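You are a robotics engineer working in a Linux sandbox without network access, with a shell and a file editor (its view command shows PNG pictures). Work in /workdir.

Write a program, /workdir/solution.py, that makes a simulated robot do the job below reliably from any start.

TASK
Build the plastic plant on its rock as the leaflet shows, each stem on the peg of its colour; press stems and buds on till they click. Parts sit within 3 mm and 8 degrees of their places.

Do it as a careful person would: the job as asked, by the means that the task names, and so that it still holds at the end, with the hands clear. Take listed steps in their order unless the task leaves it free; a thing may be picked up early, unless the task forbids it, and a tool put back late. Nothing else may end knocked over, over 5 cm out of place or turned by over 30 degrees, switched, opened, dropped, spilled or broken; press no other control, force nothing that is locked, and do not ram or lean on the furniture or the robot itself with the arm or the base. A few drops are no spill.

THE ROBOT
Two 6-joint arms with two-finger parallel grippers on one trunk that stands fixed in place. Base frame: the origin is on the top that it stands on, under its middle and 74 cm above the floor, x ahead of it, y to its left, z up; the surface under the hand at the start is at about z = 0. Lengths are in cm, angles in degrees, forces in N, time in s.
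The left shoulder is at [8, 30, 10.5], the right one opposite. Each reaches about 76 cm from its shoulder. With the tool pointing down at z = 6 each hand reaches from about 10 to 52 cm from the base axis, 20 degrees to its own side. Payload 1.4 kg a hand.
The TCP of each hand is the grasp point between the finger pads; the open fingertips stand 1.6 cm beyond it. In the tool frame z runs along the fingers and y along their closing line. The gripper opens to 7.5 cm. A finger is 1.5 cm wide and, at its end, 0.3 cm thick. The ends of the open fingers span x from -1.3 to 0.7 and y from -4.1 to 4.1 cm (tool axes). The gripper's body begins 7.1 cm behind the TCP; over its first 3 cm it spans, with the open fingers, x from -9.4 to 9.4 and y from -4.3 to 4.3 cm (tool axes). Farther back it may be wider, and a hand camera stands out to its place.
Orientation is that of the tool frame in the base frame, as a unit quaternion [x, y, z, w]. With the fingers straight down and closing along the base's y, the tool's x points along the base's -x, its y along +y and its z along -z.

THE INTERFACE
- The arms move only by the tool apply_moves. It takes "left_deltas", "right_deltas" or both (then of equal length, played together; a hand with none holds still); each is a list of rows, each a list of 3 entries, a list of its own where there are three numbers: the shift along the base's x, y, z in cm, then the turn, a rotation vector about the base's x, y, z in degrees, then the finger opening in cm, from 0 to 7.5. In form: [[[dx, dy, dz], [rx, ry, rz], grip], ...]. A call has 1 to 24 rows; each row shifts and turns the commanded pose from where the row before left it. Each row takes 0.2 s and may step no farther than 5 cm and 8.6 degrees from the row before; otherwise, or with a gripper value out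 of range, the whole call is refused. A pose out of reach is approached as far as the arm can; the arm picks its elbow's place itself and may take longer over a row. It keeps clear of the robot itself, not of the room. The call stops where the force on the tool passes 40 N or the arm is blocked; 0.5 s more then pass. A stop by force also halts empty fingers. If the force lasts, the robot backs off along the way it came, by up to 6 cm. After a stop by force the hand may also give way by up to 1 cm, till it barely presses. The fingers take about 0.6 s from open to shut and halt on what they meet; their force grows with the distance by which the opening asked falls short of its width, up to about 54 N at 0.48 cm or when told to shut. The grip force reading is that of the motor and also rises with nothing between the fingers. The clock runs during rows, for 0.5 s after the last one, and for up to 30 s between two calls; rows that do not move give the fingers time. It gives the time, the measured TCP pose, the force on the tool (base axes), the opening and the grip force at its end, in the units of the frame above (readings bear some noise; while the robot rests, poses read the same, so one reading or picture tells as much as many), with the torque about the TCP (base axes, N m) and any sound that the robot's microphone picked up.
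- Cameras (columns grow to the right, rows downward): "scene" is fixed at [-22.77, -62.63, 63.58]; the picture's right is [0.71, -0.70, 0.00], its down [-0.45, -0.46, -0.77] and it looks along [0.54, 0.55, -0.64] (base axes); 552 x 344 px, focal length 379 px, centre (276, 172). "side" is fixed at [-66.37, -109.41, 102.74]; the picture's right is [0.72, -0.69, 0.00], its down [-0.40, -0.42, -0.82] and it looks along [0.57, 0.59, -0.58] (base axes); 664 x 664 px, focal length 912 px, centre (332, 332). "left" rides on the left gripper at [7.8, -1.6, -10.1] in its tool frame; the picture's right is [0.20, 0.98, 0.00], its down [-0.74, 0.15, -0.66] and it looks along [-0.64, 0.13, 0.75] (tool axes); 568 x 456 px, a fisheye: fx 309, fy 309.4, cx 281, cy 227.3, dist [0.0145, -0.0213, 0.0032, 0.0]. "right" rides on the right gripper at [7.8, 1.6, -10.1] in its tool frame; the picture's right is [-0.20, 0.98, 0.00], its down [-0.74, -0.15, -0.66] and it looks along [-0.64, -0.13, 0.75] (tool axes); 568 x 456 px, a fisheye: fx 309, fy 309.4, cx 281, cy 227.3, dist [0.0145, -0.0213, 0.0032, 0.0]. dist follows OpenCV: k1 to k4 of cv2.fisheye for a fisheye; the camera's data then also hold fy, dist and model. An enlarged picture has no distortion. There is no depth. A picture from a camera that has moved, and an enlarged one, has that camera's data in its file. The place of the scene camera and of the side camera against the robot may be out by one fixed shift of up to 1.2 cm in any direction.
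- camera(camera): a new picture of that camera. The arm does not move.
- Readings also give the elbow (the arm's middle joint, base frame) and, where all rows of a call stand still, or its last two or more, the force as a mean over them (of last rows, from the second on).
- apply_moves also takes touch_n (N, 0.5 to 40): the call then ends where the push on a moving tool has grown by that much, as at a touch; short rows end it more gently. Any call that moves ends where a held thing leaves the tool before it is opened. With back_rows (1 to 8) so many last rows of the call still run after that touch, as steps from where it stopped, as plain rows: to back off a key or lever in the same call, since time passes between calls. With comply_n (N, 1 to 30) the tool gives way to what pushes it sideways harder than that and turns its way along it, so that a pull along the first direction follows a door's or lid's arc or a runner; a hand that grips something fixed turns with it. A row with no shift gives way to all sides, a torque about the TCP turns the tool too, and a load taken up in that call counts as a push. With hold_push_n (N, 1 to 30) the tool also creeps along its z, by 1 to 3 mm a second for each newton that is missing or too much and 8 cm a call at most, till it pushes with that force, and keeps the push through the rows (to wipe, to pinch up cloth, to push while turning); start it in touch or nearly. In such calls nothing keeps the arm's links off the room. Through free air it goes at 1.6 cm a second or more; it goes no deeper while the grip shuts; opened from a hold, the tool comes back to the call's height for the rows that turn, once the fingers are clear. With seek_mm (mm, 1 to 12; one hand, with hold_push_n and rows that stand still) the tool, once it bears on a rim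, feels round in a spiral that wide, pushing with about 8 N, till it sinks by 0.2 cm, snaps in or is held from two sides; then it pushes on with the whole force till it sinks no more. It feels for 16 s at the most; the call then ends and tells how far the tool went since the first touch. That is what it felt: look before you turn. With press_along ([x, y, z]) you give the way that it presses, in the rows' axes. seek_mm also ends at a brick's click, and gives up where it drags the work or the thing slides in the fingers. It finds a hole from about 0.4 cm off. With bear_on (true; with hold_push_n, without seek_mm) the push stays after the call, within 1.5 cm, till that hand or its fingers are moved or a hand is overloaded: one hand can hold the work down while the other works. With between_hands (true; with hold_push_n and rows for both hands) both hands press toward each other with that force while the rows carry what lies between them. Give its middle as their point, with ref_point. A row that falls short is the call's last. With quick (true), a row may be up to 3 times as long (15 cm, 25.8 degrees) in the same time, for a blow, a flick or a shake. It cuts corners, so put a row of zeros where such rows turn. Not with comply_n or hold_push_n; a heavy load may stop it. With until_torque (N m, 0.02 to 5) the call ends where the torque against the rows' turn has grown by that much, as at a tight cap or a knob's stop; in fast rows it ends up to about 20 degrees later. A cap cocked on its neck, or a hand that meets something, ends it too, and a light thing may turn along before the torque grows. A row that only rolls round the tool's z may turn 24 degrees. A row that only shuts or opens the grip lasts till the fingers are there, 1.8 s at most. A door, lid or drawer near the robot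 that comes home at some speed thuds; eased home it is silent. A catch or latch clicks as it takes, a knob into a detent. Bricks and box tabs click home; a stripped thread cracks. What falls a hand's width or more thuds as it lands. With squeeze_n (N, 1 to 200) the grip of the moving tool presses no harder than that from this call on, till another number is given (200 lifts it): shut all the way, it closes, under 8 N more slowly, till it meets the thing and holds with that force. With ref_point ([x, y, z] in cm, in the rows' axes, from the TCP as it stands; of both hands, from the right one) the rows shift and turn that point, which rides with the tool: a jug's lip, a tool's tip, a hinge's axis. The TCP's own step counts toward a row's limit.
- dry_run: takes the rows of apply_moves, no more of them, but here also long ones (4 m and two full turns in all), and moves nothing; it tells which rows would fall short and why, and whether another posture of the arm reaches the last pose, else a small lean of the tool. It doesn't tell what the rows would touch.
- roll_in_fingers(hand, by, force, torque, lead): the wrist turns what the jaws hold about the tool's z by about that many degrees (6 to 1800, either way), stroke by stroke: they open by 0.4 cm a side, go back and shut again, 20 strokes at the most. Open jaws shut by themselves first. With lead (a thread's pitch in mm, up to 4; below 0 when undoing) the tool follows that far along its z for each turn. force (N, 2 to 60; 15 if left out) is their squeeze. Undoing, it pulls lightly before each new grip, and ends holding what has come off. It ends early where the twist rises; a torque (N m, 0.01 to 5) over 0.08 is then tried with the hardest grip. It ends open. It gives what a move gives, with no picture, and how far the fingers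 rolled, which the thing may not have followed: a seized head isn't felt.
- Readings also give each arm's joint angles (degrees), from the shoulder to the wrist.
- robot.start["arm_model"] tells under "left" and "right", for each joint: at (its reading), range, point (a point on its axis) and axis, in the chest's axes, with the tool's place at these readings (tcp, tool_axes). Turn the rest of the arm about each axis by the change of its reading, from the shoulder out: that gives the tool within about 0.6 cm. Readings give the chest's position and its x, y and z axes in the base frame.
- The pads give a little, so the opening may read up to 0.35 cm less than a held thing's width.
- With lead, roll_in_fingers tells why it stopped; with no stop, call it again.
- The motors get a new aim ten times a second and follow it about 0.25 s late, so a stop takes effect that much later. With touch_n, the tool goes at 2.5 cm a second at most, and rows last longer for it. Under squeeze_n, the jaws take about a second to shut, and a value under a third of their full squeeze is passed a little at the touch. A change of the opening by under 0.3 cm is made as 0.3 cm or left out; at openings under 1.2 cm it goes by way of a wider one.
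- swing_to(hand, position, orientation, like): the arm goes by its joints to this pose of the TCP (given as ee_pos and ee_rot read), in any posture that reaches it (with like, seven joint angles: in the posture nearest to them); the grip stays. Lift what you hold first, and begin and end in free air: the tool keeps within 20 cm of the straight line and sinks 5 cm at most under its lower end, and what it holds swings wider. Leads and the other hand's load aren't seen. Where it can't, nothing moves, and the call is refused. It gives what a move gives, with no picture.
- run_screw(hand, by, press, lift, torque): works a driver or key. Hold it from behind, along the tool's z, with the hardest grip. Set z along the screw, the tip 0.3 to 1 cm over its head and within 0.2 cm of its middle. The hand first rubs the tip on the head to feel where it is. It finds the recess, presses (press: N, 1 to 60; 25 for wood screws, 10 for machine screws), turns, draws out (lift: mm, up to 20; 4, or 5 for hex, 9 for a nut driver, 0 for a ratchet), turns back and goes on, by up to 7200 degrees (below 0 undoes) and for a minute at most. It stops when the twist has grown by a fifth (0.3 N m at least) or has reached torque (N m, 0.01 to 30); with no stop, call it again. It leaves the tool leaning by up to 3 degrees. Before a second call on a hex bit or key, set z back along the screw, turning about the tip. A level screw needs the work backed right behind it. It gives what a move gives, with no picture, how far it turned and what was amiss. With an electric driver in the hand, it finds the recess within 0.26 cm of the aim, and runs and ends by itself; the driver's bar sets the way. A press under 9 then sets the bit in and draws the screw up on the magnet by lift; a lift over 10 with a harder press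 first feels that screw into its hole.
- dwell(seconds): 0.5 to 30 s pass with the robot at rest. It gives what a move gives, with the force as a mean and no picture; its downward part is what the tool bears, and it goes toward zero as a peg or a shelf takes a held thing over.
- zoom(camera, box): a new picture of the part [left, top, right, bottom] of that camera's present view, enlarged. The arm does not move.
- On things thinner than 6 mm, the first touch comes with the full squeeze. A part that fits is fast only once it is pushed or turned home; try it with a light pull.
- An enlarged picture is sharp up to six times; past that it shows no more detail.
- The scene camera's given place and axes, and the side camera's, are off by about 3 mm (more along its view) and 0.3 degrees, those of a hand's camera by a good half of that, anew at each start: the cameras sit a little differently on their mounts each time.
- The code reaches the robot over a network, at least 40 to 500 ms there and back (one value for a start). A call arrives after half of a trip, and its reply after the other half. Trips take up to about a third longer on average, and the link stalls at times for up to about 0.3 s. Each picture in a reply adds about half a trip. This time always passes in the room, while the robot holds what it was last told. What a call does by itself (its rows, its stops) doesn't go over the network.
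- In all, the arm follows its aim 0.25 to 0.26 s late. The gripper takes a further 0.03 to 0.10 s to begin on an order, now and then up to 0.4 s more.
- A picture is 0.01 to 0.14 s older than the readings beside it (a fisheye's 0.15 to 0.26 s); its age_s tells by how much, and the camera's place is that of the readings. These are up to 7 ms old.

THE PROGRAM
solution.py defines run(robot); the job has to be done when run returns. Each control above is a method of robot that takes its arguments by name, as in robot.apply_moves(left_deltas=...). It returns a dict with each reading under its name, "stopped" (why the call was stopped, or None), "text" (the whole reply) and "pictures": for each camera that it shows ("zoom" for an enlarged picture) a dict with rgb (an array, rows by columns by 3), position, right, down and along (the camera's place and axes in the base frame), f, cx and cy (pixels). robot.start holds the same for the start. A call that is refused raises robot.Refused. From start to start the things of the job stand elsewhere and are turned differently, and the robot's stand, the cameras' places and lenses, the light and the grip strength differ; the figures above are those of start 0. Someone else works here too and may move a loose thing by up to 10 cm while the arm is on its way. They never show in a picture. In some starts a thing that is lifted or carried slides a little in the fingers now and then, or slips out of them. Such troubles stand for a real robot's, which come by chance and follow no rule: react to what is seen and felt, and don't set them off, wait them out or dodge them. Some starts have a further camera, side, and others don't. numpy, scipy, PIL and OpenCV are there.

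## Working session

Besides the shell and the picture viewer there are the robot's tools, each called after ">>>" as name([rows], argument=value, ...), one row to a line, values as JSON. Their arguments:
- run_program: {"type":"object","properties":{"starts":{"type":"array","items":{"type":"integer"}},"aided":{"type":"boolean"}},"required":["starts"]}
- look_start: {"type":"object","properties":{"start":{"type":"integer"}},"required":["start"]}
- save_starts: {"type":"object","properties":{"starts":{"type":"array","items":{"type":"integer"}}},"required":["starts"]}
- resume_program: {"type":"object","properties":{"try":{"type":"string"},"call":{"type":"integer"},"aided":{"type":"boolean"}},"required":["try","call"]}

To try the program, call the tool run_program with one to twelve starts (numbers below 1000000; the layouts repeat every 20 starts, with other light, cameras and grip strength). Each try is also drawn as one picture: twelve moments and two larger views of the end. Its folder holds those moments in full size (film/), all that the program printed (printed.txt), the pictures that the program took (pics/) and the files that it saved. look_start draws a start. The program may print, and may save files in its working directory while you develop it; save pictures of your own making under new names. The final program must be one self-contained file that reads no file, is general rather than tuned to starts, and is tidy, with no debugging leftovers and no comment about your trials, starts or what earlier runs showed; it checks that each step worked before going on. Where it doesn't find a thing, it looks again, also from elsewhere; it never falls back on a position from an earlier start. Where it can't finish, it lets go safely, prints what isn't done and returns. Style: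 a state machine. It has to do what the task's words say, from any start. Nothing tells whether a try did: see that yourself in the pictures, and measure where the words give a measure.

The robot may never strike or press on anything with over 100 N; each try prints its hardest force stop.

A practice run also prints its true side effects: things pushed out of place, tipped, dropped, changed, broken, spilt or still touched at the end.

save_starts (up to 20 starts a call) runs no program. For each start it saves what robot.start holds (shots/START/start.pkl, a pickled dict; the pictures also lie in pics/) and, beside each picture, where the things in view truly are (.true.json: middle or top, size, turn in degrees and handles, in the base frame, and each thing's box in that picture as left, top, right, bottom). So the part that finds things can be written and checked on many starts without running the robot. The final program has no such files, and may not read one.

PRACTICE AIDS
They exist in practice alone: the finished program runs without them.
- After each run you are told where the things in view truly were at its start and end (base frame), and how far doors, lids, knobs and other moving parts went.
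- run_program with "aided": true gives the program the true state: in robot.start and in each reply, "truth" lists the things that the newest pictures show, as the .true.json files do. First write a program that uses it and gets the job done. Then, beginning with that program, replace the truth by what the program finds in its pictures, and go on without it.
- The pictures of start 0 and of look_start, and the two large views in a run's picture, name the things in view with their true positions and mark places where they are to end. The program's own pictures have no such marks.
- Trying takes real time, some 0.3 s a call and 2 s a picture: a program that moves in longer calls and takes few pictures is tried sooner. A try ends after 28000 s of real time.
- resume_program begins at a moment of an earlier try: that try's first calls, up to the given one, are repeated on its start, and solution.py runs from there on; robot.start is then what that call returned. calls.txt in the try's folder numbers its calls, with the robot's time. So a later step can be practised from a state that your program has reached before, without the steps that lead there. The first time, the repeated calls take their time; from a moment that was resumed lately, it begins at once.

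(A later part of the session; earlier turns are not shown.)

```bash
cd /workdir; ls; ls src dev; wc -l src/*.py; cat b.sh
```

```text
b.sh
dev
pics
runs
shots
solution.py
src
start0
tmp
dev:
a2.py
a3.py
a4.py
a5.py
a6.py
a7.py
a8.py
c1.py
c2.py
c3.py
c4.py
dbg.py
e1.py
e10.py
e11.py
e2.py
e3.py
e4.py
e5.py
e6.py
e7.py
e8.py
e9.py
ed.py
f1.py
f2.py
f3.py
f4.py
f5.py
fake.py
fr.py
fv.py
g1.py
g10.py
g11.py
g2.py
g3.py
g4.py
g5.py
g6.py
g7.py
g8.py
g9.py
h1.py
kin.py
lg.py
m2.py
m3.py
mont.py
mv.py
np1.py
np2.py
np3.py
np4.py
plot.py
resume.txt
s1.py
shapes.py
sp.py
st.py
sv.py
t1.py
t2.py
t3.py
t4.py
t5.py
t6.py
t_drop.py
t_guard.py
t_swing.py
v0.py
v1.py
w1.py
x1.py
x2.py
x3.py
x4.py
xlib.py
zs.py

src:
a_head.py
b_vision.py
c_arm.py
d_plan.py
e_find.py
f_job.py
   216 src/a_head.py
   249 src/b_vision.py
   321 src/c_arm.py
   521 src/d_plan.py
   318 src/e_find.py
   478 src/f_job.py
  2103 total
#!/bin/bash
cd /workdir; cat src/a_head.py src/b_vision.py src/c_arm.py src/d_plan.py src/e_find.py "$@" dev/dbg.py > solution.py; python3 -c "import solution"
```

```bash
cd /workdir; cat src/a_head.py src/b_vision.py
```

```text
"""Builds the plastic plant on its rock.

One hand carries a part while the other one watches from the side. Outline models of the parts
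are fitted to both hand cameras' pictures, and the part is steered until its hole is over its
peg or stem. Lengths are in cm, angles in degrees, forces in N.
"""
import heapq
from collections import Counter
from dataclasses import dataclass
from enum import Enum, auto
from functools import lru_cache
from itertools import combinations, islice, product

import cv2
import numpy as np
from scipy.optimize import least_squares
from scipy.spatial import cKDTree
from scipy.spatial.transform import Rotation

# --------------------------------------------------------------------------------------------
# Geometry

UP = np.array([0.0, 0.0, 1.0])
norm = np.linalg.norm


def unit(v):
    return v / (norm(v, axis=-1, keepdims=True) + 1e-12)


def turn(axis, angle):
    """Rotation matrix about the base's x (0), y (1) or z (2)."""
    c, s = np.cos(np.radians(angle)), np.sin(np.radians(angle))
    i, j = (axis + 1) % 3, (axis + 2) % 3
    matrix = np.eye(3)
    matrix[i, i], matrix[i, j], matrix[j, i], matrix[j, j] = c, -s, s, c
    return matrix


def rotation(vector):
    return Rotation.from_rotvec(vector, degrees=True).as_matrix()


def rotation_vector(matrix):
    return Rotation.from_matrix(matrix).as_rotvec(degrees=True)


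def angle_between(a, b):
    return np.degrees(np.arctan2(norm(np.cross(a, b)), a @ b))


def swing(a, b):
    """The shortest rotation that takes direction a to direction b."""
    axis = np.cross(a, b)
    return rotation(unit(axis if norm(axis) > 1e-9 else np.roll(a, 1)) * angle_between(a, b))


def bearing(v):
    return np.degrees(np.arctan2(v[1], v[0]))


def wrap(angle, period=360.0):
    return (angle + period / 2) % period - period / 2


def leaning(yaw, pitch):
    """Tool orientation with the fingers tipped from straight down toward the bearing yaw."""
    return turn(2, yaw) @ turn(1, -pitch) @ np.diag([-1.0, 1.0, -1.0])


class Pose:
    def __init__(self, p, R=None):
        self.p = np.array(p, float)
        self.R = np.eye(3) if R is None else np.array(R, float)

    def __matmul__(self, other):
        if isinstance(other, Pose):
            return Pose(self.R @ other.p + self.p, self.R @ other.R)
        return np.asarray(other, float) @ self.R.T + self.p

    @property
    def axis(self):
        return self.R[:, 2]

    def inverse(self):
        return Pose(-self.R.T @ self.p, self.R.T)

    def shifted(self, by):
        return Pose(self.p + by, self.R)

    def turned(self, matrix, about=None):
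        about = self.p if about is None else about
        return Pose(about + matrix @ (self.p - about), matrix @ self.R)

    @property
    def tilt(self):
        return angle_between(self.axis, UP)

    def along(self, distance):
        return self.p + self.axis * distance


class Shape:
    """A union of convex pieces, each given by its corners."""

    def __init__(self, *pieces):
        self.pieces = pieces
        self.corners = np.concatenate(pieces)
        self.starts = np.cumsum([0] + [len(piece) for piece in pieces])

    def placed(self, pose):
        return Shape(*[pose @ piece for piece in self.pieces])


def lathe(*profile, sides=24):
    """Corners of a convex solid of revolution from (radius, height) pairs."""
    a = np.linspace(0, 2 * np.pi, sides, endpoint=False)
    return np.concatenate([np.c_[r * np.cos(a), r * np.sin(a), np.full(sides, z)]
                           for r, z in profile])


# --------------------------------------------------------------------------------------------
# The kit. Every part has its origin at the mouth of its hole and its z along the hole.

PLANT = {  # stem colour: its rings from the bottom up, and its bud
    "white": (("green", "red", "yellow"), "orange"),
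    "black": (("green", "teal", "teal", "red", "yellow"), "purple"),
    "brown": (("green", "green", "teal", "teal", "red", "yellow"), "pink"),
}
STEPS = [  # (stem, part) in the leaflet's order
    *((stem, stem) for stem in PLANT),
    *((stem, ring) for colour in ("green", "teal", "red", "yellow")
      for stem, (rings, _) in PLANT.items() for ring in rings if ring == colour),
    *((stem, bud) for stem, (_, bud) in PLANT.items())]
PEG_PLACES = {"white": 7.0, "black": -7.0, "brown": 0.0}  # along the rock
STAGGER = 25.0     # turn of each ring's leaves against those under it
HUB_HEIGHT = 1.8   # also that of a stem's socket
HOLE_DEPTH = 0.9
PEG_HEIGHT = 0.95
ROD_RADIUS = 0.2
LEAF_TIPS = 0.78   # their height on the hub
ROCK_TOP = 1.9
TRAY_FLOOR = 0.4
STEM_LENGTH = {stem: HUB_HEIGHT * (1 + len(rings)) + HOLE_DEPTH for stem, (rings, _) in PLANT.items()}
HUES = {"green": (122, 24), "teal": (170, 20), "red": (2, 14), "yellow": (47, 14),
        "purple": (265, 25), "pink": (334, 15), "orange": (24, 12), "brown": (18, 13)}


def blade(length, width):
    """Flat outline of a leaf that points along x."""
    steps = ((0.0, 0.25), (0.32, 0.8), (0.62, 1.0), (0.86, 0.6), (1.0, 0.07))
    return np.array([[t * length, side * w * width / 2] for t, w in steps for side in (1, -1)])


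def ring_shape(count, slope, blades):
    hub = lathe((0.59, 0), (0.635, 0.05), (0.635, HUB_HEIGHT - 0.05), (0.59, HUB_HEIGHT))
    leaves = [np.array([[x + 0.55, y, 0.15 + slope * x + face]
                        for x, y in flat for face in (-0.012, 0.012)]) for flat in blades]
    return Shape(hub, *[leaf @ turn(2, 360 / count * i).T for i in range(count) for leaf in leaves])


def frond():
    blades = [blade(2.33, 0.22)]
    for i, length in enumerate((0.6, 0.74, 0.8, 0.78, 0.69, 0.52)):
        for side in (1, -1):
            blades.append(blade(length, 0.18) @ turn(2, side * 65)[:2, :2].T + [0.53 + 0.278 * i, 0])
    return blades


def rod_piece(bottom, top):
    return lathe((ROD_RADIUS, bottom), (ROD_RADIUS, top - 0.06), (0.14, top), sides=16)


SOCKET = lathe((0.7, 0), (0.7, HUB_HEIGHT))
DISC = lathe((1.35, -0.02), (1.35, 0), sides=40)
PEG = Shape(DISC, lathe((0.3, 0), (0.3, PEG_HEIGHT - 0.11), (0.2, PEG_HEIGHT)))
BUD = Shape(lathe((0.62, 0), (0.62, 1.3)),
            lathe((0.68, 1.27), (0.85, 1.49), (0.95, 1.95), (0.79, 2.52), (0.38, 3.02)))


@dataclass(eq=False)
class Kind:
    form: str
    colour: str
    shape: Shape
    radius: float       # of the whole part
    height: float
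    grip_height: float  # where the fingers take it
    grip_width: float
    period: float = 0.0  # turn after which it looks the same; 0 for round parts

    @property
    def grip_depth(self):
        """How far beyond the TCP the fingers hold it."""
        return 1.0 if self.period else 0.6

    @property
    def opening(self):
        return max(2.6, self.grip_width + 1.3)


def ring_kind(colour, count, slope, blades):
    shape = ring_shape(count, slope, blades)
    return Kind("ring", colour, shape, shape.corners[:, 0].max(), HUB_HEIGHT, 1.6, 1.27, 360 / count)


KINDS = {kind.colour: kind for kind in (
    ring_kind("green", 6, 0.245, [blade(2.52, 1.34)]),
    ring_kind("teal", 6, 0.26, frond()),
    ring_kind("red", 7, 0.32, [blade(1.92, 0.82)]),
    ring_kind("yellow", 8, 0.41, [blade(1.55, 0.54)]),
    *(Kind("bud", bud, BUD, 1.0, 3.05, 1.95, 1.85) for _, bud in PLANT.values()),
    *(Kind("stem", colour, Shape(SOCKET, rod_piece(HUB_HEIGHT, length)), 0.7, length,
           max(3.6, length - 6.0), 2 * ROD_RADIUS) for colour, length in STEM_LENGTH.items()))}
DISCS = {stem: Kind("disc", stem, Shape(DISC), 1.35, 0, 0, 0) for stem in PLANT}  # under the pegs


# --------------------------------------------------------------------------------------------
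# Pictures

def sample(image, pixels):
    """Bilinear look-up; zero outside the picture."""
    flat = pixels.reshape(-1, 2).astype(np.float32)
    padded = np.concatenate([flat, np.zeros((-len(flat) % 1024, 2), np.float32)])
    values = cv2.remap(image, padded.reshape(-1, 1024, 2), None, cv2.INTER_LINEAR)
    depth = image.shape[2:]
    return values.reshape((-1,) + depth)[:len(flat)].reshape(pixels.shape[:-1] + depth)


def ramp(value, low, high):
    return np.clip((value - low) / (high - low), 0, 1)


def blur(image, sigma):
    return cv2.GaussianBlur(image, (0, 0), sigma)


class Lens:
    """A camera's place and projection."""

    def __init__(self, picture, pose):
        self.pose = pose
        self.f = np.array([picture["f"], picture.get("fy", picture["f"])], float)
        self.centre = np.array([picture["cx"], picture["cy"]], float)
        self.bend = picture["dist"] if picture.get("model") == "fisheye" else None
        self.size = np.array(picture["rgb"].shape[1::-1])

    def stretch(self, angle):
        return 1 + sum(k * angle ** (2 * i + 2) for i, k in enumerate(self.bend))

    def project(self, points):
        local = (np.asarray(points, float) - self.pose.p) @ self.pose.R
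        if self.bend is None:
            return self.centre + self.f * local[..., :2] / np.maximum(local[..., 2:], 0.5)
        angle = np.arctan2(norm(local[..., :2], axis=-1, keepdims=True), local[..., 2:])
        return self.centre + self.f * unit(local[..., :2]) * angle * self.stretch(np.minimum(angle, 1.3))

    def ray(self, pixels):
        flat = (np.asarray(pixels, float) - self.centre) / self.f
        if self.bend is None:
            return unit(np.concatenate([flat, np.ones_like(flat[..., :1])], -1) @ self.pose.R.T)
        radius = angle = norm(flat, axis=-1, keepdims=True)
        for _ in range(5):
            angle = radius / self.stretch(angle)
        return np.concatenate([unit(flat) * np.sin(angle), np.cos(angle)], -1) @ self.pose.R.T

    def scale(self, point):
        """Pixels per cm at this point."""
        across = unit(np.cross(point - self.pose.p, self.pose.R[:, 1]))
        return norm(self.project(point + 0.1 * across) - self.project(point)) / 0.1

    def shows(self, pixels, margin=4):
        return ((pixels > margin) & (pixels < self.size - 1 - margin)).all(-1)


def picture_pose(picture):
    return Pose(picture["position"], np.array([picture[k] for k in ("right", "down", "along")]).T)


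class View(Lens):
    """A picture with its camera, and the colours and edges in it."""

    def __init__(self, picture, pose, cast=1.0):
        super().__init__(picture, pose)
        smooth = blur((picture["rgb"] / cast).astype(np.float32), 0.8)
        self.hsv = cv2.cvtColor(smooth / 255, cv2.COLOR_RGB2HSV)
        self.log = np.log(smooth + 25)
        self.grain = max(0.04, 3.5 * np.median(norm(self.log[:, 2:] - self.log[:, :-2], axis=-1)))
        self.tints = {}
        self.covered = np.zeros(self.size[::-1], np.uint8)
        if self.bend is not None:
            self.covered[:] = 255
            cv2.circle(self.covered, tuple(int(c) for c in self.centre), int(0.97 * self.f[0]), 0, -1)

    def tint(self, colour):
        """How much each pixel looks like a part of this colour, from 0 to 1."""
        if colour not in self.tints:
            hue, saturation, value = cv2.split(self.hsv)
            if colour == "black":
                like = ramp(value, 0.38, 0.24) * ramp(saturation * value, 0.09, 0.05)
            elif colour == "white":
                like = ramp(value, 0.25, 0.4) * ramp(saturation, 0.27, 0.17)
            else:
                middle, width = HUES[colour]
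                least = 0.2 if colour in ("green", "teal", "purple") else 0.33
                like = (ramp(abs(wrap(hue - middle)), width + 3, width - 3)
                        * ramp(saturation, least, least + 0.2) * ramp(value, 0.03, 0.08))
            self.tints[colour] = like.astype(np.float32)
        return self.tints[colour]

    def border(self, colour, pixels, normals):
        """How much each place looks like the border of a part, the normal pointing out of it."""
        outward = sample(self.log, pixels + 1.2 * normals) - sample(self.log, pixels - 1.2 * normals)
        step = norm(outward, axis=-1)
        edge = step ** 2 / (step ** 2 + self.grain ** 2) * (0.6 + 0.4 * ramp(step, 0, 0.6))
        tint = self.tint(colour)
        inside, outside = sample(tint, pixels - 2 * normals), sample(tint, pixels + 2 * normals)
        if colour == "white":
            return edge * (0.1 + 0.9 * inside)
        if colour == "black":
            return edge * (0.05 + 0.95 * inside) * (0.25 + 0.75 * ramp(outward.mean(-1), 0, 0.06))
        return edge * (0.05 * (1 - outside) + 0.95 * inside * (1 - 0.9 * outside))

    def silhouette(self, shape, pose):
        """The filled silhouette, and the corner numbers that each edge of a piece runs between."""
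        pixels = self.project(pose @ shape.corners).astype(np.float32)
        mask = np.zeros(self.size[::-1], np.uint8)
        edges = []
        for first, end in zip(shape.starts, shape.starts[1:]):
            hull = cv2.convexHull(pixels[first:end], returnPoints=False)[:, 0] + first
            cv2.fillConvexPoly(mask, np.round(pixels[hull] * 16).astype(np.int32), 255, 8, 4)
            edges.append(np.c_[hull, np.roll(hull, -1)])
        return mask, np.concatenate(edges), pixels

    def cast_on(self, shape, pose):
        """The camera's colour cast, as it shows on a grey thing."""
        inside = cv2.erode(self.silhouette(shape, pose)[0], np.ones((11, 11))) > 0
        grey = np.exp(self.log[inside]) - 25
        return np.median(grey / grey.mean(1, keepdims=True), 0)

    def cover(self, shape, pose):
        """Marks the part of the picture that this shape hides from later fits."""
        self.covered |= cv2.dilate(self.silhouette(shape, pose)[0], np.ones((7, 7)))

    def bares(self, points):
        """The share of these points that lies in the picture and is not hidden."""
        pixels = self.project(points)
        return (self.shows(pixels) & (sample(self.covered, pixels) < 100)).mean()

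    def outline(self, shape, pose, hidden=None, spacing=3.0):
        """Points on the visible outline (in the shape's frame) and their normals in the picture."""
        mask, edges, pixels = self.silhouette(shape, pose)
        runs = pixels[edges[:, 1]] - pixels[edges[:, 0]]
        lengths = norm(runs, axis=1)
        ends = np.cumsum(lengths)
        marks = np.arange(spacing / 2, ends[-1], max(spacing, ends[-1] / 1500))
        which = np.searchsorted(ends, marks)
        share = ((ends[which] - marks) / lengths[which])[:, None]
        points = shape.corners[edges[which, 0]] * share + shape.corners[edges[which, 1]] * (1 - share)
        normals = unit(runs[which] @ [[0, -1], [1, 0]])
        pixels = self.project(pose @ points)
        free = self.shows(pixels) & (sample(mask, pixels + 2 * normals) < 100)
        free &= sample(self.covered, pixels) < 100
        if hidden is not None:
            free &= sample(self.silhouette(hidden, pose)[0], pixels) < 100
        return points[free], normals[free]


@dataclass
class Match:
    pose: Pose
    quality: float  # share of the outline that the picture bears out


def shortlist(view, shape, colour, guesses, reach, hidden, count):
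    """Slides each guess over the picture; returns the poses where the outline fits best."""
    scale = view.scale(guesses[0].p)
    cell = max(1.0, 0.07 * scale)
    gx, gy = cv2.Sobel(view.log, -1, 1, 0) / 4, cv2.Sobel(view.log, -1, 0, 1) / 4
    xx, yy, xy = (gx * gx).sum(-1), (gy * gy).sum(-1), (gx * gy).sum(-1)
    tint = view.tint(colour)
    weight = cv2.dilate(tint, np.ones((5, 5))) / (xx + yy + view.grain ** 2)
    contrast = 0.5 if colour == "white" else 3.0
    features = np.dstack([(xx - yy) * weight, 2 * xy * weight,
                          cv2.Sobel(tint, -1, 1, 0) * contrast / 4, cv2.Sobel(tint, -1, 0, 1) * contrast / 4])
    features = blur(cv2.resize(features.astype(np.float32), None, fx=1 / cell, fy=1 / cell,
                               interpolation=cv2.INTER_AREA), 1.0)
    span = int(reach * scale / cell) + 1
    padded = cv2.copyMakeBorder(features, span, span + 2, span, span + 2, cv2.BORDER_CONSTANT)
    shifts = np.stack(np.meshgrid(*[np.arange(-span, span + 1)] * 2), -1)
    nearness = 1 - 0.25 * (norm(shifts, axis=-1) / span) ** 2
    found = []
    for guess in guesses:
        points, normals = view.outline(shape, guess, hidden)
        if len(points) < 8:
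            continue
        cells = np.round((view.project(guess @ points) + 0.5) / cell - 0.5).astype(int)
        (left, top), (width, height) = cells.min(0), np.ptp(cells, axis=0) + 1
        nx, ny = normals.T
        template = np.zeros((height, width, 4), np.float32)
        np.add.at(template, (cells[:, 1] - top, cells[:, 0] - left),
                  np.c_[nx * nx - ny * ny, 2 * nx * ny, -nx, -ny] / len(points))
        window = padded[top:top + height + 2 * span, left:left + width + 2 * span]
        score = cv2.matchTemplate(window, template, cv2.TM_CCORR) * nearness
        for _ in range(2):
            _, best, _, spot = cv2.minMaxLoc(score)
            cv2.circle(score, spot, 4, 0, -1)
            middle = guess @ points.mean(0)
            moved = view.ray(view.project(middle) + shifts[spot[1], spot[0]] * cell)
            found.append((best, guess.shifted(view.pose.p + moved * norm(middle - view.pose.p) - middle)))
    return [pose for _, pose in sorted(found, key=lambda entry: -entry[0])[:count]]


def refine(view, shape, colour, guess, spread, hidden):
    """Pulls the outline onto the borders near it. spread: the guess's doubt in cm and degrees."""
    stiffness = np.diag(np.repeat(spread, 3) ** -2.0)
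    pose, moved, quality = guess, np.zeros(6), 0.0
    for sigma in np.geomspace(max(1.5, 0.09 * view.scale(guess.p)), 1.2, 4):
        points, normals = view.outline(shape, pose, hidden)
        if len(points) < 8:
            return Match(guess, 0.0)
        probes = np.linspace(-2.5 * sigma, 2.5 * sigma, int(4 * sigma) + 7)
        window = np.exp(-0.5 * (probes / sigma) ** 2) * (probes[1] - probes[0])
        for _ in range(5):
            world = pose @ points
            pixels = view.project(world)
            pull = np.stack([((view.project(world + 0.01 * e) - pixels) * normals).sum(1) / 0.01
                             for e in np.eye(3)], 1)
            jacobian = np.c_[pull, np.radians(np.cross(world - pose.p, pull))]
            evidence = view.border(colour, pixels[:, None] + probes[:, None] * normals[:, None],
                                   normals[:, None])
            votes = evidence ** 2 * window
            total = votes.sum(1) + 1e-9
            weights = total / (total + 0.15) / (2 * sigma) ** 2
            step = 1.3 * np.linalg.solve(jacobian.T * weights @ jacobian + stiffness,
                                         jacobian.T * weights @ (votes @ probes / total) - stiffness @ moved)
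            moved += step
            pose = pose.turned(rotation(step[3:])).shifted(step[:3])
        quality = ramp(evidence[:, abs(probes) < 1.6].max(1), 0.08, 0.4).mean()
    return Match(pose, float(quality))


def match(view, shape, colour, guesses, reach, spread=(0.7, 3.0), hidden=None, tries=3):
    """The best fit of a shape within reach (cm across the view) of any of the guessed poses."""
    matches = [refine(view, shape, colour, pose, spread, hidden)
               for pose in shortlist(view, shape, colour, guesses, reach, hidden, tries)]
    return max(matches, key=lambda m: m.quality, default=Match(guesses[0], 0.0))


def spun(pose, span, step=4.0):
    """The pose turned about its own axis by every step within the span."""
    return [pose.turned(rotation(pose.axis * a)) for a in np.arange(-span / 2, span / 2 + 0.1, step)]


def tipped(pose, span, step):
    """The pose leant to every side by every step up to the span."""
    angles = np.arange(-span, span + 0.1, step)
    return [pose.turned(rotation(pose.R @ [a, b, 0])) for a in angles for b in angles if np.hypot(a, b) < span + step / 2]


def rocked(view, pose, span, step=1.5):
    """The pose turned about the line of sight by every step within the span."""
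    sight = unit(pose.p - view.pose.p)
    return [pose.turned(rotation(sight * a)) for a in np.arange(-span / 2, span / 2 + 0.1, step)]
```

```bash
cd /workdir; cat src/c_arm.py
```

```text
# --------------------------------------------------------------------------------------------
# The arms

SHOULDER, ELBOW, WRIST_PITCH, WRIST_YAW, WRIST_ROLL = 1, 2, 3, 4, 5
JOINT_LIMITS = np.array([[-148, 173], [-88, 118], [2, 175], [-88, 88], [2, 178], [-118, 118]], float)
DEAD_BAND = np.array([0.45, 0.12, 1.05, 0.95, 0.78, 0.8])  # by this a moving joint trails its aim
LOAD_BAND = np.array([0.0162, 0.0125, 0.0118, 0.0066])     # the shoulder by more, per cm that
                                                           # elbow, wrist, hand and TCP stand out
JOINT_STIFFNESS = np.radians([80, 80, 80, 10, 10, 10])     # N m per degree
SHAKE = np.r_[np.linspace(4, 1.4, 8) * np.resize([1, -1], 8), 0]  # in dead bands
UPPER_ARM, FOREARM, WRIST_LINK = 26.4, np.array([24.5, 0, 6.0]), 7.4
WRIST_TO_TCP = np.array([4.4, 0, 16.63])
FLANGE = turn(1, 90)


class Trouble(Exception):
    """A step did not go as it should."""


class NoWay(Trouble):
    """A pose cannot be reached; nothing has moved."""


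class Arm:
    """Kinematics and state of one arm. joints = motor readings + learned zero offsets."""

    def __init__(self, side, reading):
        self.side = side
        self.sign = 1 if side == "right" else -1
        self.base = np.array(reading["chest position"]) + [6.0, -30.0 * self.sign, 0.0]
        self.offsets = np.zeros(6)
        self.slack = np.full(6, 0.15)  # where a shaken joint comes to rest, from its aim
        self.read(reading)
        self.aim = self.motors.copy()
        self.opening = min(7.5, self.width)
        self.load = None  # the part that it holds, in the tool's frame
        self.picture = reading["pictures"][side]
        self.mount = self.tool.inverse() @ picture_pose(self.picture)
        self.cast = View(self.picture, self.mount).cast_on(fingers(self.width), Pose(np.zeros(3)))

    def read(self, reading):
        tool = Pose(reading[self.side + "_ee_pos"],
                    Rotation.from_quat(reading[self.side + "_ee_rot"]).as_matrix())
        self.motors = self.inverse(tool)[0]
        self.angles = list(reading[self.side + "_joint angles"])
        self.width = reading[self.side + "_gripper_width"]
        self.force = np.array(reading.get(self.side + "_mean force", reading[self.side + "_force"]))

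    @property
    def joints(self):
        return self.motors + self.offsets

    @property
    def tool(self):
        return self.forward(self.joints)

    def chain(self, q):
        """The tool's pose, and a point on each joint's axis with that axis."""
        plane = turn(2, self.sign * q[0])
        shoulder = self.base + plane @ [2.0, 0, 0]
        elbow = shoulder + plane @ turn(1, q[1]) @ [0, 0, UPPER_ARM]
        wrist = elbow + plane @ turn(1, q[1] + q[2] - 90) @ FOREARM
        link = plane @ turn(1, q[1] + q[2] + q[3] - 90)
        hand = wrist + link[:, 0] * WRIST_LINK
        yawed = link @ turn(2, self.sign * (90 - q[4]))
        R = yawed @ turn(0, self.sign * q[5]) @ FLANGE
        axes = [self.sign * UP, *[plane[:, 1]] * 3, -self.sign * link[:, 2], self.sign * yawed[:, 0]]
        return (Pose(hand + R @ WRIST_TO_TCP, R),
                np.array([self.base, shoulder, elbow, wrist, hand, hand]), np.array(axes))

    def forward(self, q):
        return self.chain(q)[0]

    def jacobian(self, q, point=None):
        """Shift of a point that rides with the tool, and the tool's turn, per degree of each joint."""
        tool, places, axes = self.chain(q)
        return np.r_[np.radians(np.cross(axes, (tool.p if point is None else point) - places)).T, axes.T]

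    def inverse(self, tool):
        """Joint angles for a pose of the tool, and the cosine of the elbow's bend."""
        hand = tool.p - tool.R @ WRIST_TO_TCP - self.base
        heading = bearing(hand)
        R = turn(2, -heading) @ tool.R @ FLANGE.T
        pitch = bearing([R[0, 0], -R[2, 0]])
        R = turn(1, -pitch) @ R
        yaw = bearing(R[:, 0])
        roll = bearing((turn(2, -yaw) @ R)[1:, 1])
        out = norm(hand[:2]) - 2.0 - WRIST_LINK * np.cos(np.radians(pitch))
        rise = hand[2] + WRIST_LINK * np.sin(np.radians(pitch))
        fore = norm(FOREARM)
        cosine = (out ** 2 + rise ** 2 - UPPER_ARM ** 2 - fore ** 2) / (2 * UPPER_ARM * fore)
        bend = np.arccos(np.clip(cosine, -1, 1))
        shoulder = bearing([rise, out]) - bearing([UPPER_ARM + fore * np.cos(bend), fore * np.sin(bend)])
        elbow = np.degrees(bend) + bearing(FOREARM[::2])
        return np.array([self.sign * heading, shoulder, elbow, pitch - shoulder - elbow + 90,
                         90 - self.sign * yaw, self.sign * roll]), cosine

    def solve(self, tool, margin=3.0):
        """Joint angles for a pose of the tool; None where it is out of reach."""
        q, cosine = self.inverse(tool)
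        motors = q - self.offsets
        within = (motors > JOINT_LIMITS[:, 0] + margin) & (motors < JOINT_LIMITS[:, 1] - margin)
        return q if abs(cosine) < 0.97 - 0.007 * margin and within.all() else None

    def posture(self, heading, distance, height, pitch):
        """Joint angles with the TCP so far from the arm's base, the heading counted inward."""
        heading *= self.sign
        place = self.base * [1, 1, 0] + turn(2, heading) @ [distance, 0, height]
        q = self.inverse(Pose(place, leaning(heading, pitch)))[0]
        return np.clip(q, *(JOINT_LIMITS + [3, -3]).T + self.offsets)

    def overlooking(self, point):
        """Joint angles at which the camera looks down on a point."""
        way = (point - self.base)[:2]
        return self.posture(self.sign * bearing(way), np.clip(norm(way) - 14, 16, 36), 22, 15)

    def raised(self, q, height):
        """The joint angles at which the shoulder alone has lifted the tool by about this much."""
        return q + np.eye(6)[SHOULDER] * height / self.jacobian(q)[2, SHOULDER]

    def split(self, point, shift):
        """Splits a shift of a point on the tool: turns of wrist pitch, wrist yaw and shoulder,
        and the shift that each of them makes."""
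        columns = self.jacobian(self.joints, point)[:3, [WRIST_PITCH, WRIST_YAW, SHOULDER]]
        turns = np.linalg.solve(columns, shift)
        return turns, (columns * turns).T

    def lens(self):
        return Lens(self.picture, self.tool @ self.mount)

    def dead_band(self, q):
        tool, places, axes = self.chain(q)
        levers = (np.r_[places[2:5], [tool.p]] - places[SHOULDER]) @ np.cross(axes[SHOULDER], UP)
        return DEAD_BAND + np.eye(6)[SHOULDER] * abs(LOAD_BAND @ levers)

    def aims_along(self, waypoints, stride):
        """Motor aims, row by row, that lead through these joint angles in spite of the friction.

        The last aim lies in the middle of the dead bands, where the joints do not creep.
        """
        here, lead, aims = self.motors, np.zeros(6), []
        for q in waypoints:
            goal = q - self.offsets
            way = goal - here
            lead = np.clip(lead + way / 0.15, -1, 1)
            rows = int(max(norm(self.forward(goal).p - self.forward(here).p) / stride,
                           abs(way).sum() / 7.0)) + 1
            aims += [q + lead * self.dead_band(q) for q in np.linspace(here, goal, rows + 1)[1:]]
            here = goal
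        return aims + [aims[-1]] * 3 + [here]

    def in_steps(self, aims):
        """The same aims with others put in wherever a row would be too long."""
        steps, last = [], self.aim
        for aim in aims:
            a, b = self.forward(last), self.forward(aim)
            count = int(max(norm(b.p - a.p) / 4.5, norm(rotation_vector(b.R @ a.R.T)) / 8.0)) + 1
            steps += [last + (aim - last) * k / count for k in range(1, count + 1)]
            last = aim
        return steps

    def rows_for(self, aims):
        """Rows for apply_moves that lead from the present aim through these."""
        poses = [self.forward(aim) for aim in [self.aim] + aims]
        return [[(b.p - a.p).tolist(), rotation_vector(b.R @ a.R.T).tolist(), self.opening]
                for a, b in zip(poses, poses[1:])]


class Rig:
    """The robot: both arms and their cameras."""

    def __init__(self, robot):
        self.robot = robot
        self.arms = [Arm(side, robot.start) for side in ("left", "right")]
        self.clicked = False

    def other(self, arm):
        return self.arms[arm is self.arms[0]]

    def listen(self, reply):
        self.clicked |= "snap" in reply["text"] or "click" in reply["text"]
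        return reply

    def take_in(self, arm, reply, aim):
        """Notes the readings after a move to this aim."""
        self.listen(reply)
        for each in self.arms:
            each.read(reply)
        arm.aim = arm.motors.copy() if reply["stopped"] else aim
        if reply["stopped"]:
            raise Trouble("the arm was stopped: " + str(reply["stopped"]))

    def send(self, arm, aims, rest=0, **options):
        """Plays rows of motor aims, then rests for some rows."""
        aims = arm.in_steps(aims)
        aims += [aims[-1]] * rest
        for first in range(0, len(aims), 24):
            chunk = aims[first:first + 24]
            reply = self.robot.apply_moves(**options, **{arm.side + "_deltas": arm.rows_for(chunk)})
            self.take_in(arm, reply, chunk[-1])
            if "out of reach" in reply["text"]:
                self.settle(arm)
                raise Trouble("the %s arm fell short of its aim" % arm.side)

    def settle(self, arm):
        """Commands the very pose that the arm has, since rows that fall short shift all later ones."""
        pose = arm.forward(arm.motors)
        self.take_in(arm, self.robot.swing_to(
            hand=arm.side, position=pose.p.tolist(), like=arm.angles,
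            orientation=Rotation.from_matrix(pose.R).as_quat().tolist()), arm.motors.copy())

    def permits(self, arm, path):
        """Whether the robot lets the arm pass these three sets of joint angles so near its own body."""
        stops = [arm.aim] + [q - arm.offsets for q in path]
        aims = [aim for a, b in zip(stops, stops[1:]) for aim in np.linspace(a, b, 9)[1:]]
        return "body" not in self.robot.dry_run(**{arm.side + "_deltas": arm.rows_for(aims)})["text"]

    def move(self, arm, path):
        """Moves through these joint angles."""
        self.send(arm, arm.aims_along(path, 3.0))

    def glide(self, arm, goal, stride=1.0):
        """Moves the tool along a straight line."""
        start = arm.tool
        spin = rotation_vector(goal.R @ start.R.T)
        count = int(max(norm(goal.p - start.p) / stride, norm(spin) / 4)) + 1
        path = [arm.solve(start.turned(rotation(spin * t)).shifted((goal.p - start.p) * t), 0.0)
                for t in np.arange(1, count + 1) / count]
        if any(q is None for q in path):
            raise NoWay("the pose is out of reach")
        self.move(arm, path)

    def steer(self, arm, point, goal, tolerance):
        """Turns the wrist till the shoulder alone would bring a point of the tool to the goal.

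        A shake that dies away keeps the joints from sticking.
        """
        for _ in range(6):
            here = arm.tool @ point
            turns, shifts = arm.split(here, goal - here)
            moving = np.zeros(6, bool)
            moving[[WRIST_PITCH, WRIST_YAW]] = norm(shifts[:2], axis=1) > tolerance
            if not moving.any():
                return
            aim = arm.aim.copy()
            aim[moving] = (arm.motors - arm.slack)[moving] + turns[:2][moving[[WRIST_PITCH, WRIST_YAW]]]
            self.send(arm, [aim + moving * DEAD_BAND * share for share in SHAKE])
            arm.slack += 0.4 * moving * (np.clip(arm.motors - aim, -1, 1) - arm.slack)

    def nod(self, arm, q):
        """Turns the shoulder alone to its angle in q; the other joints keep their aims."""
        shoulder = np.arange(6) == SHOULDER
        aims = arm.aims_along([np.where(shoulder, q, arm.joints)], 0.4)
        self.send(arm, [np.where(shoulder, aim, arm.aim) for aim in aims])

    def lower(self, arm, point, goal):
        """Brings a point of the tool down to the goal's height by the shoulder alone."""
        here = arm.tool @ point
        turns, shifts = arm.split(here, goal - here)
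        if shifts[2, 2] < -0.08:
            self.nod(arm, arm.joints + turns[2])

    def descend(self, arm, goal, point, height, tolerance, short=0.0):
        """Comes down on a pose from this height, so that friction throws the tool off the least."""
        q = arm.solve(goal, 0.0)
        if q is None:
            raise NoWay("the pose is out of reach")
        self.glide(arm, arm.forward(arm.raised(q, height)))
        self.steer(arm, point, goal @ point, tolerance)
        self.lower(arm, point, goal @ point + UP * short)

    def straddle(self, arm, goal, short=0.0):
        """Lowers the open fingers round a part, without sweeping sideways into it."""
        drift = arm.jacobian(arm.solve(goal, -20.0))[:3, SHOULDER]
        if abs(drift @ goal.R[:, 1]) < 0.3 * abs(drift[2]):
            self.descend(arm, goal, np.zeros(3), 2.2, 0.15, short)
        else:
            self.glide(arm, goal.shifted(UP * 2.2))
            self.glide(arm, goal, 0.4)

    def press(self, arm, start, point, force, wiggle, twist):
        """Pushes a point of the tool down with this force, keeping the tool as at start.

        wiggle: how far the wrist circles meanwhile, to free a part that is wedged.
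        twist: whether that may turn the part to and fro.
        """
        goal = start.shifted(UP * min(0.0, arm.tool.p[2] - start.p[2]))
        q, ahead = arm.solve(goal, 0.0), arm.solve(goal.shifted(-UP), 0.0)
        if q is None or ahead is None:
            raise NoWay("the pose is out of reach")
        torques = -np.degrees(arm.jacobian(q, goal @ point)[2]) * force / 100
        lead = np.clip((ahead - q) / 0.5, -1, 1) * arm.dead_band(q) * 0.7
        aim = q - arm.offsets + lead + torques / JOINT_STIFFNESS
        spins = arm.jacobian(q)[5]
        roll = 1.0 if twist else -spins[WRIST_YAW] / spins[WRIST_ROLL]
        circle = [aim + wiggle * np.r_[0, 0, 0, np.cos(a), np.sin(a), roll * np.sin(a)]
                  for a in np.arange(8) * np.pi / 4] if wiggle else []
        self.send(arm, [aim, *circle, aim], rest=2)

    def relax(self, arm):
        """Takes off whatever force the arm exerts."""
        self.send(arm, [(arm.aim + arm.motors) / 2, arm.motors], rest=1)
        self.send(arm, [arm.motors])

    def grip(self, arm, opening, squeeze=200):
        arm.opening = float(opening)
        self.send(arm, [arm.aim], rest=3, squeeze_n=squeeze)

    def look(self, arm, point=None, radius=None):
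        """A picture from the hand's camera; enlarged to this radius round a point, if given."""
        if point is None:
            picture = self.listen(self.robot.camera(camera=arm.side))["pictures"][arm.side]
        else:
            lens = arm.lens()
            half = np.clip(radius * lens.scale(point), 38, lens.size.min() / 2 - 1)
            middle = np.clip(lens.project(point), half, lens.size - half)
            box = [int(v) for v in np.r_[middle - half, middle + half]]
            picture = self.listen(self.robot.zoom(camera=arm.side, box=box))["pictures"]["zoom"]
        return View(picture, arm.tool @ arm.mount, arm.cast)
```

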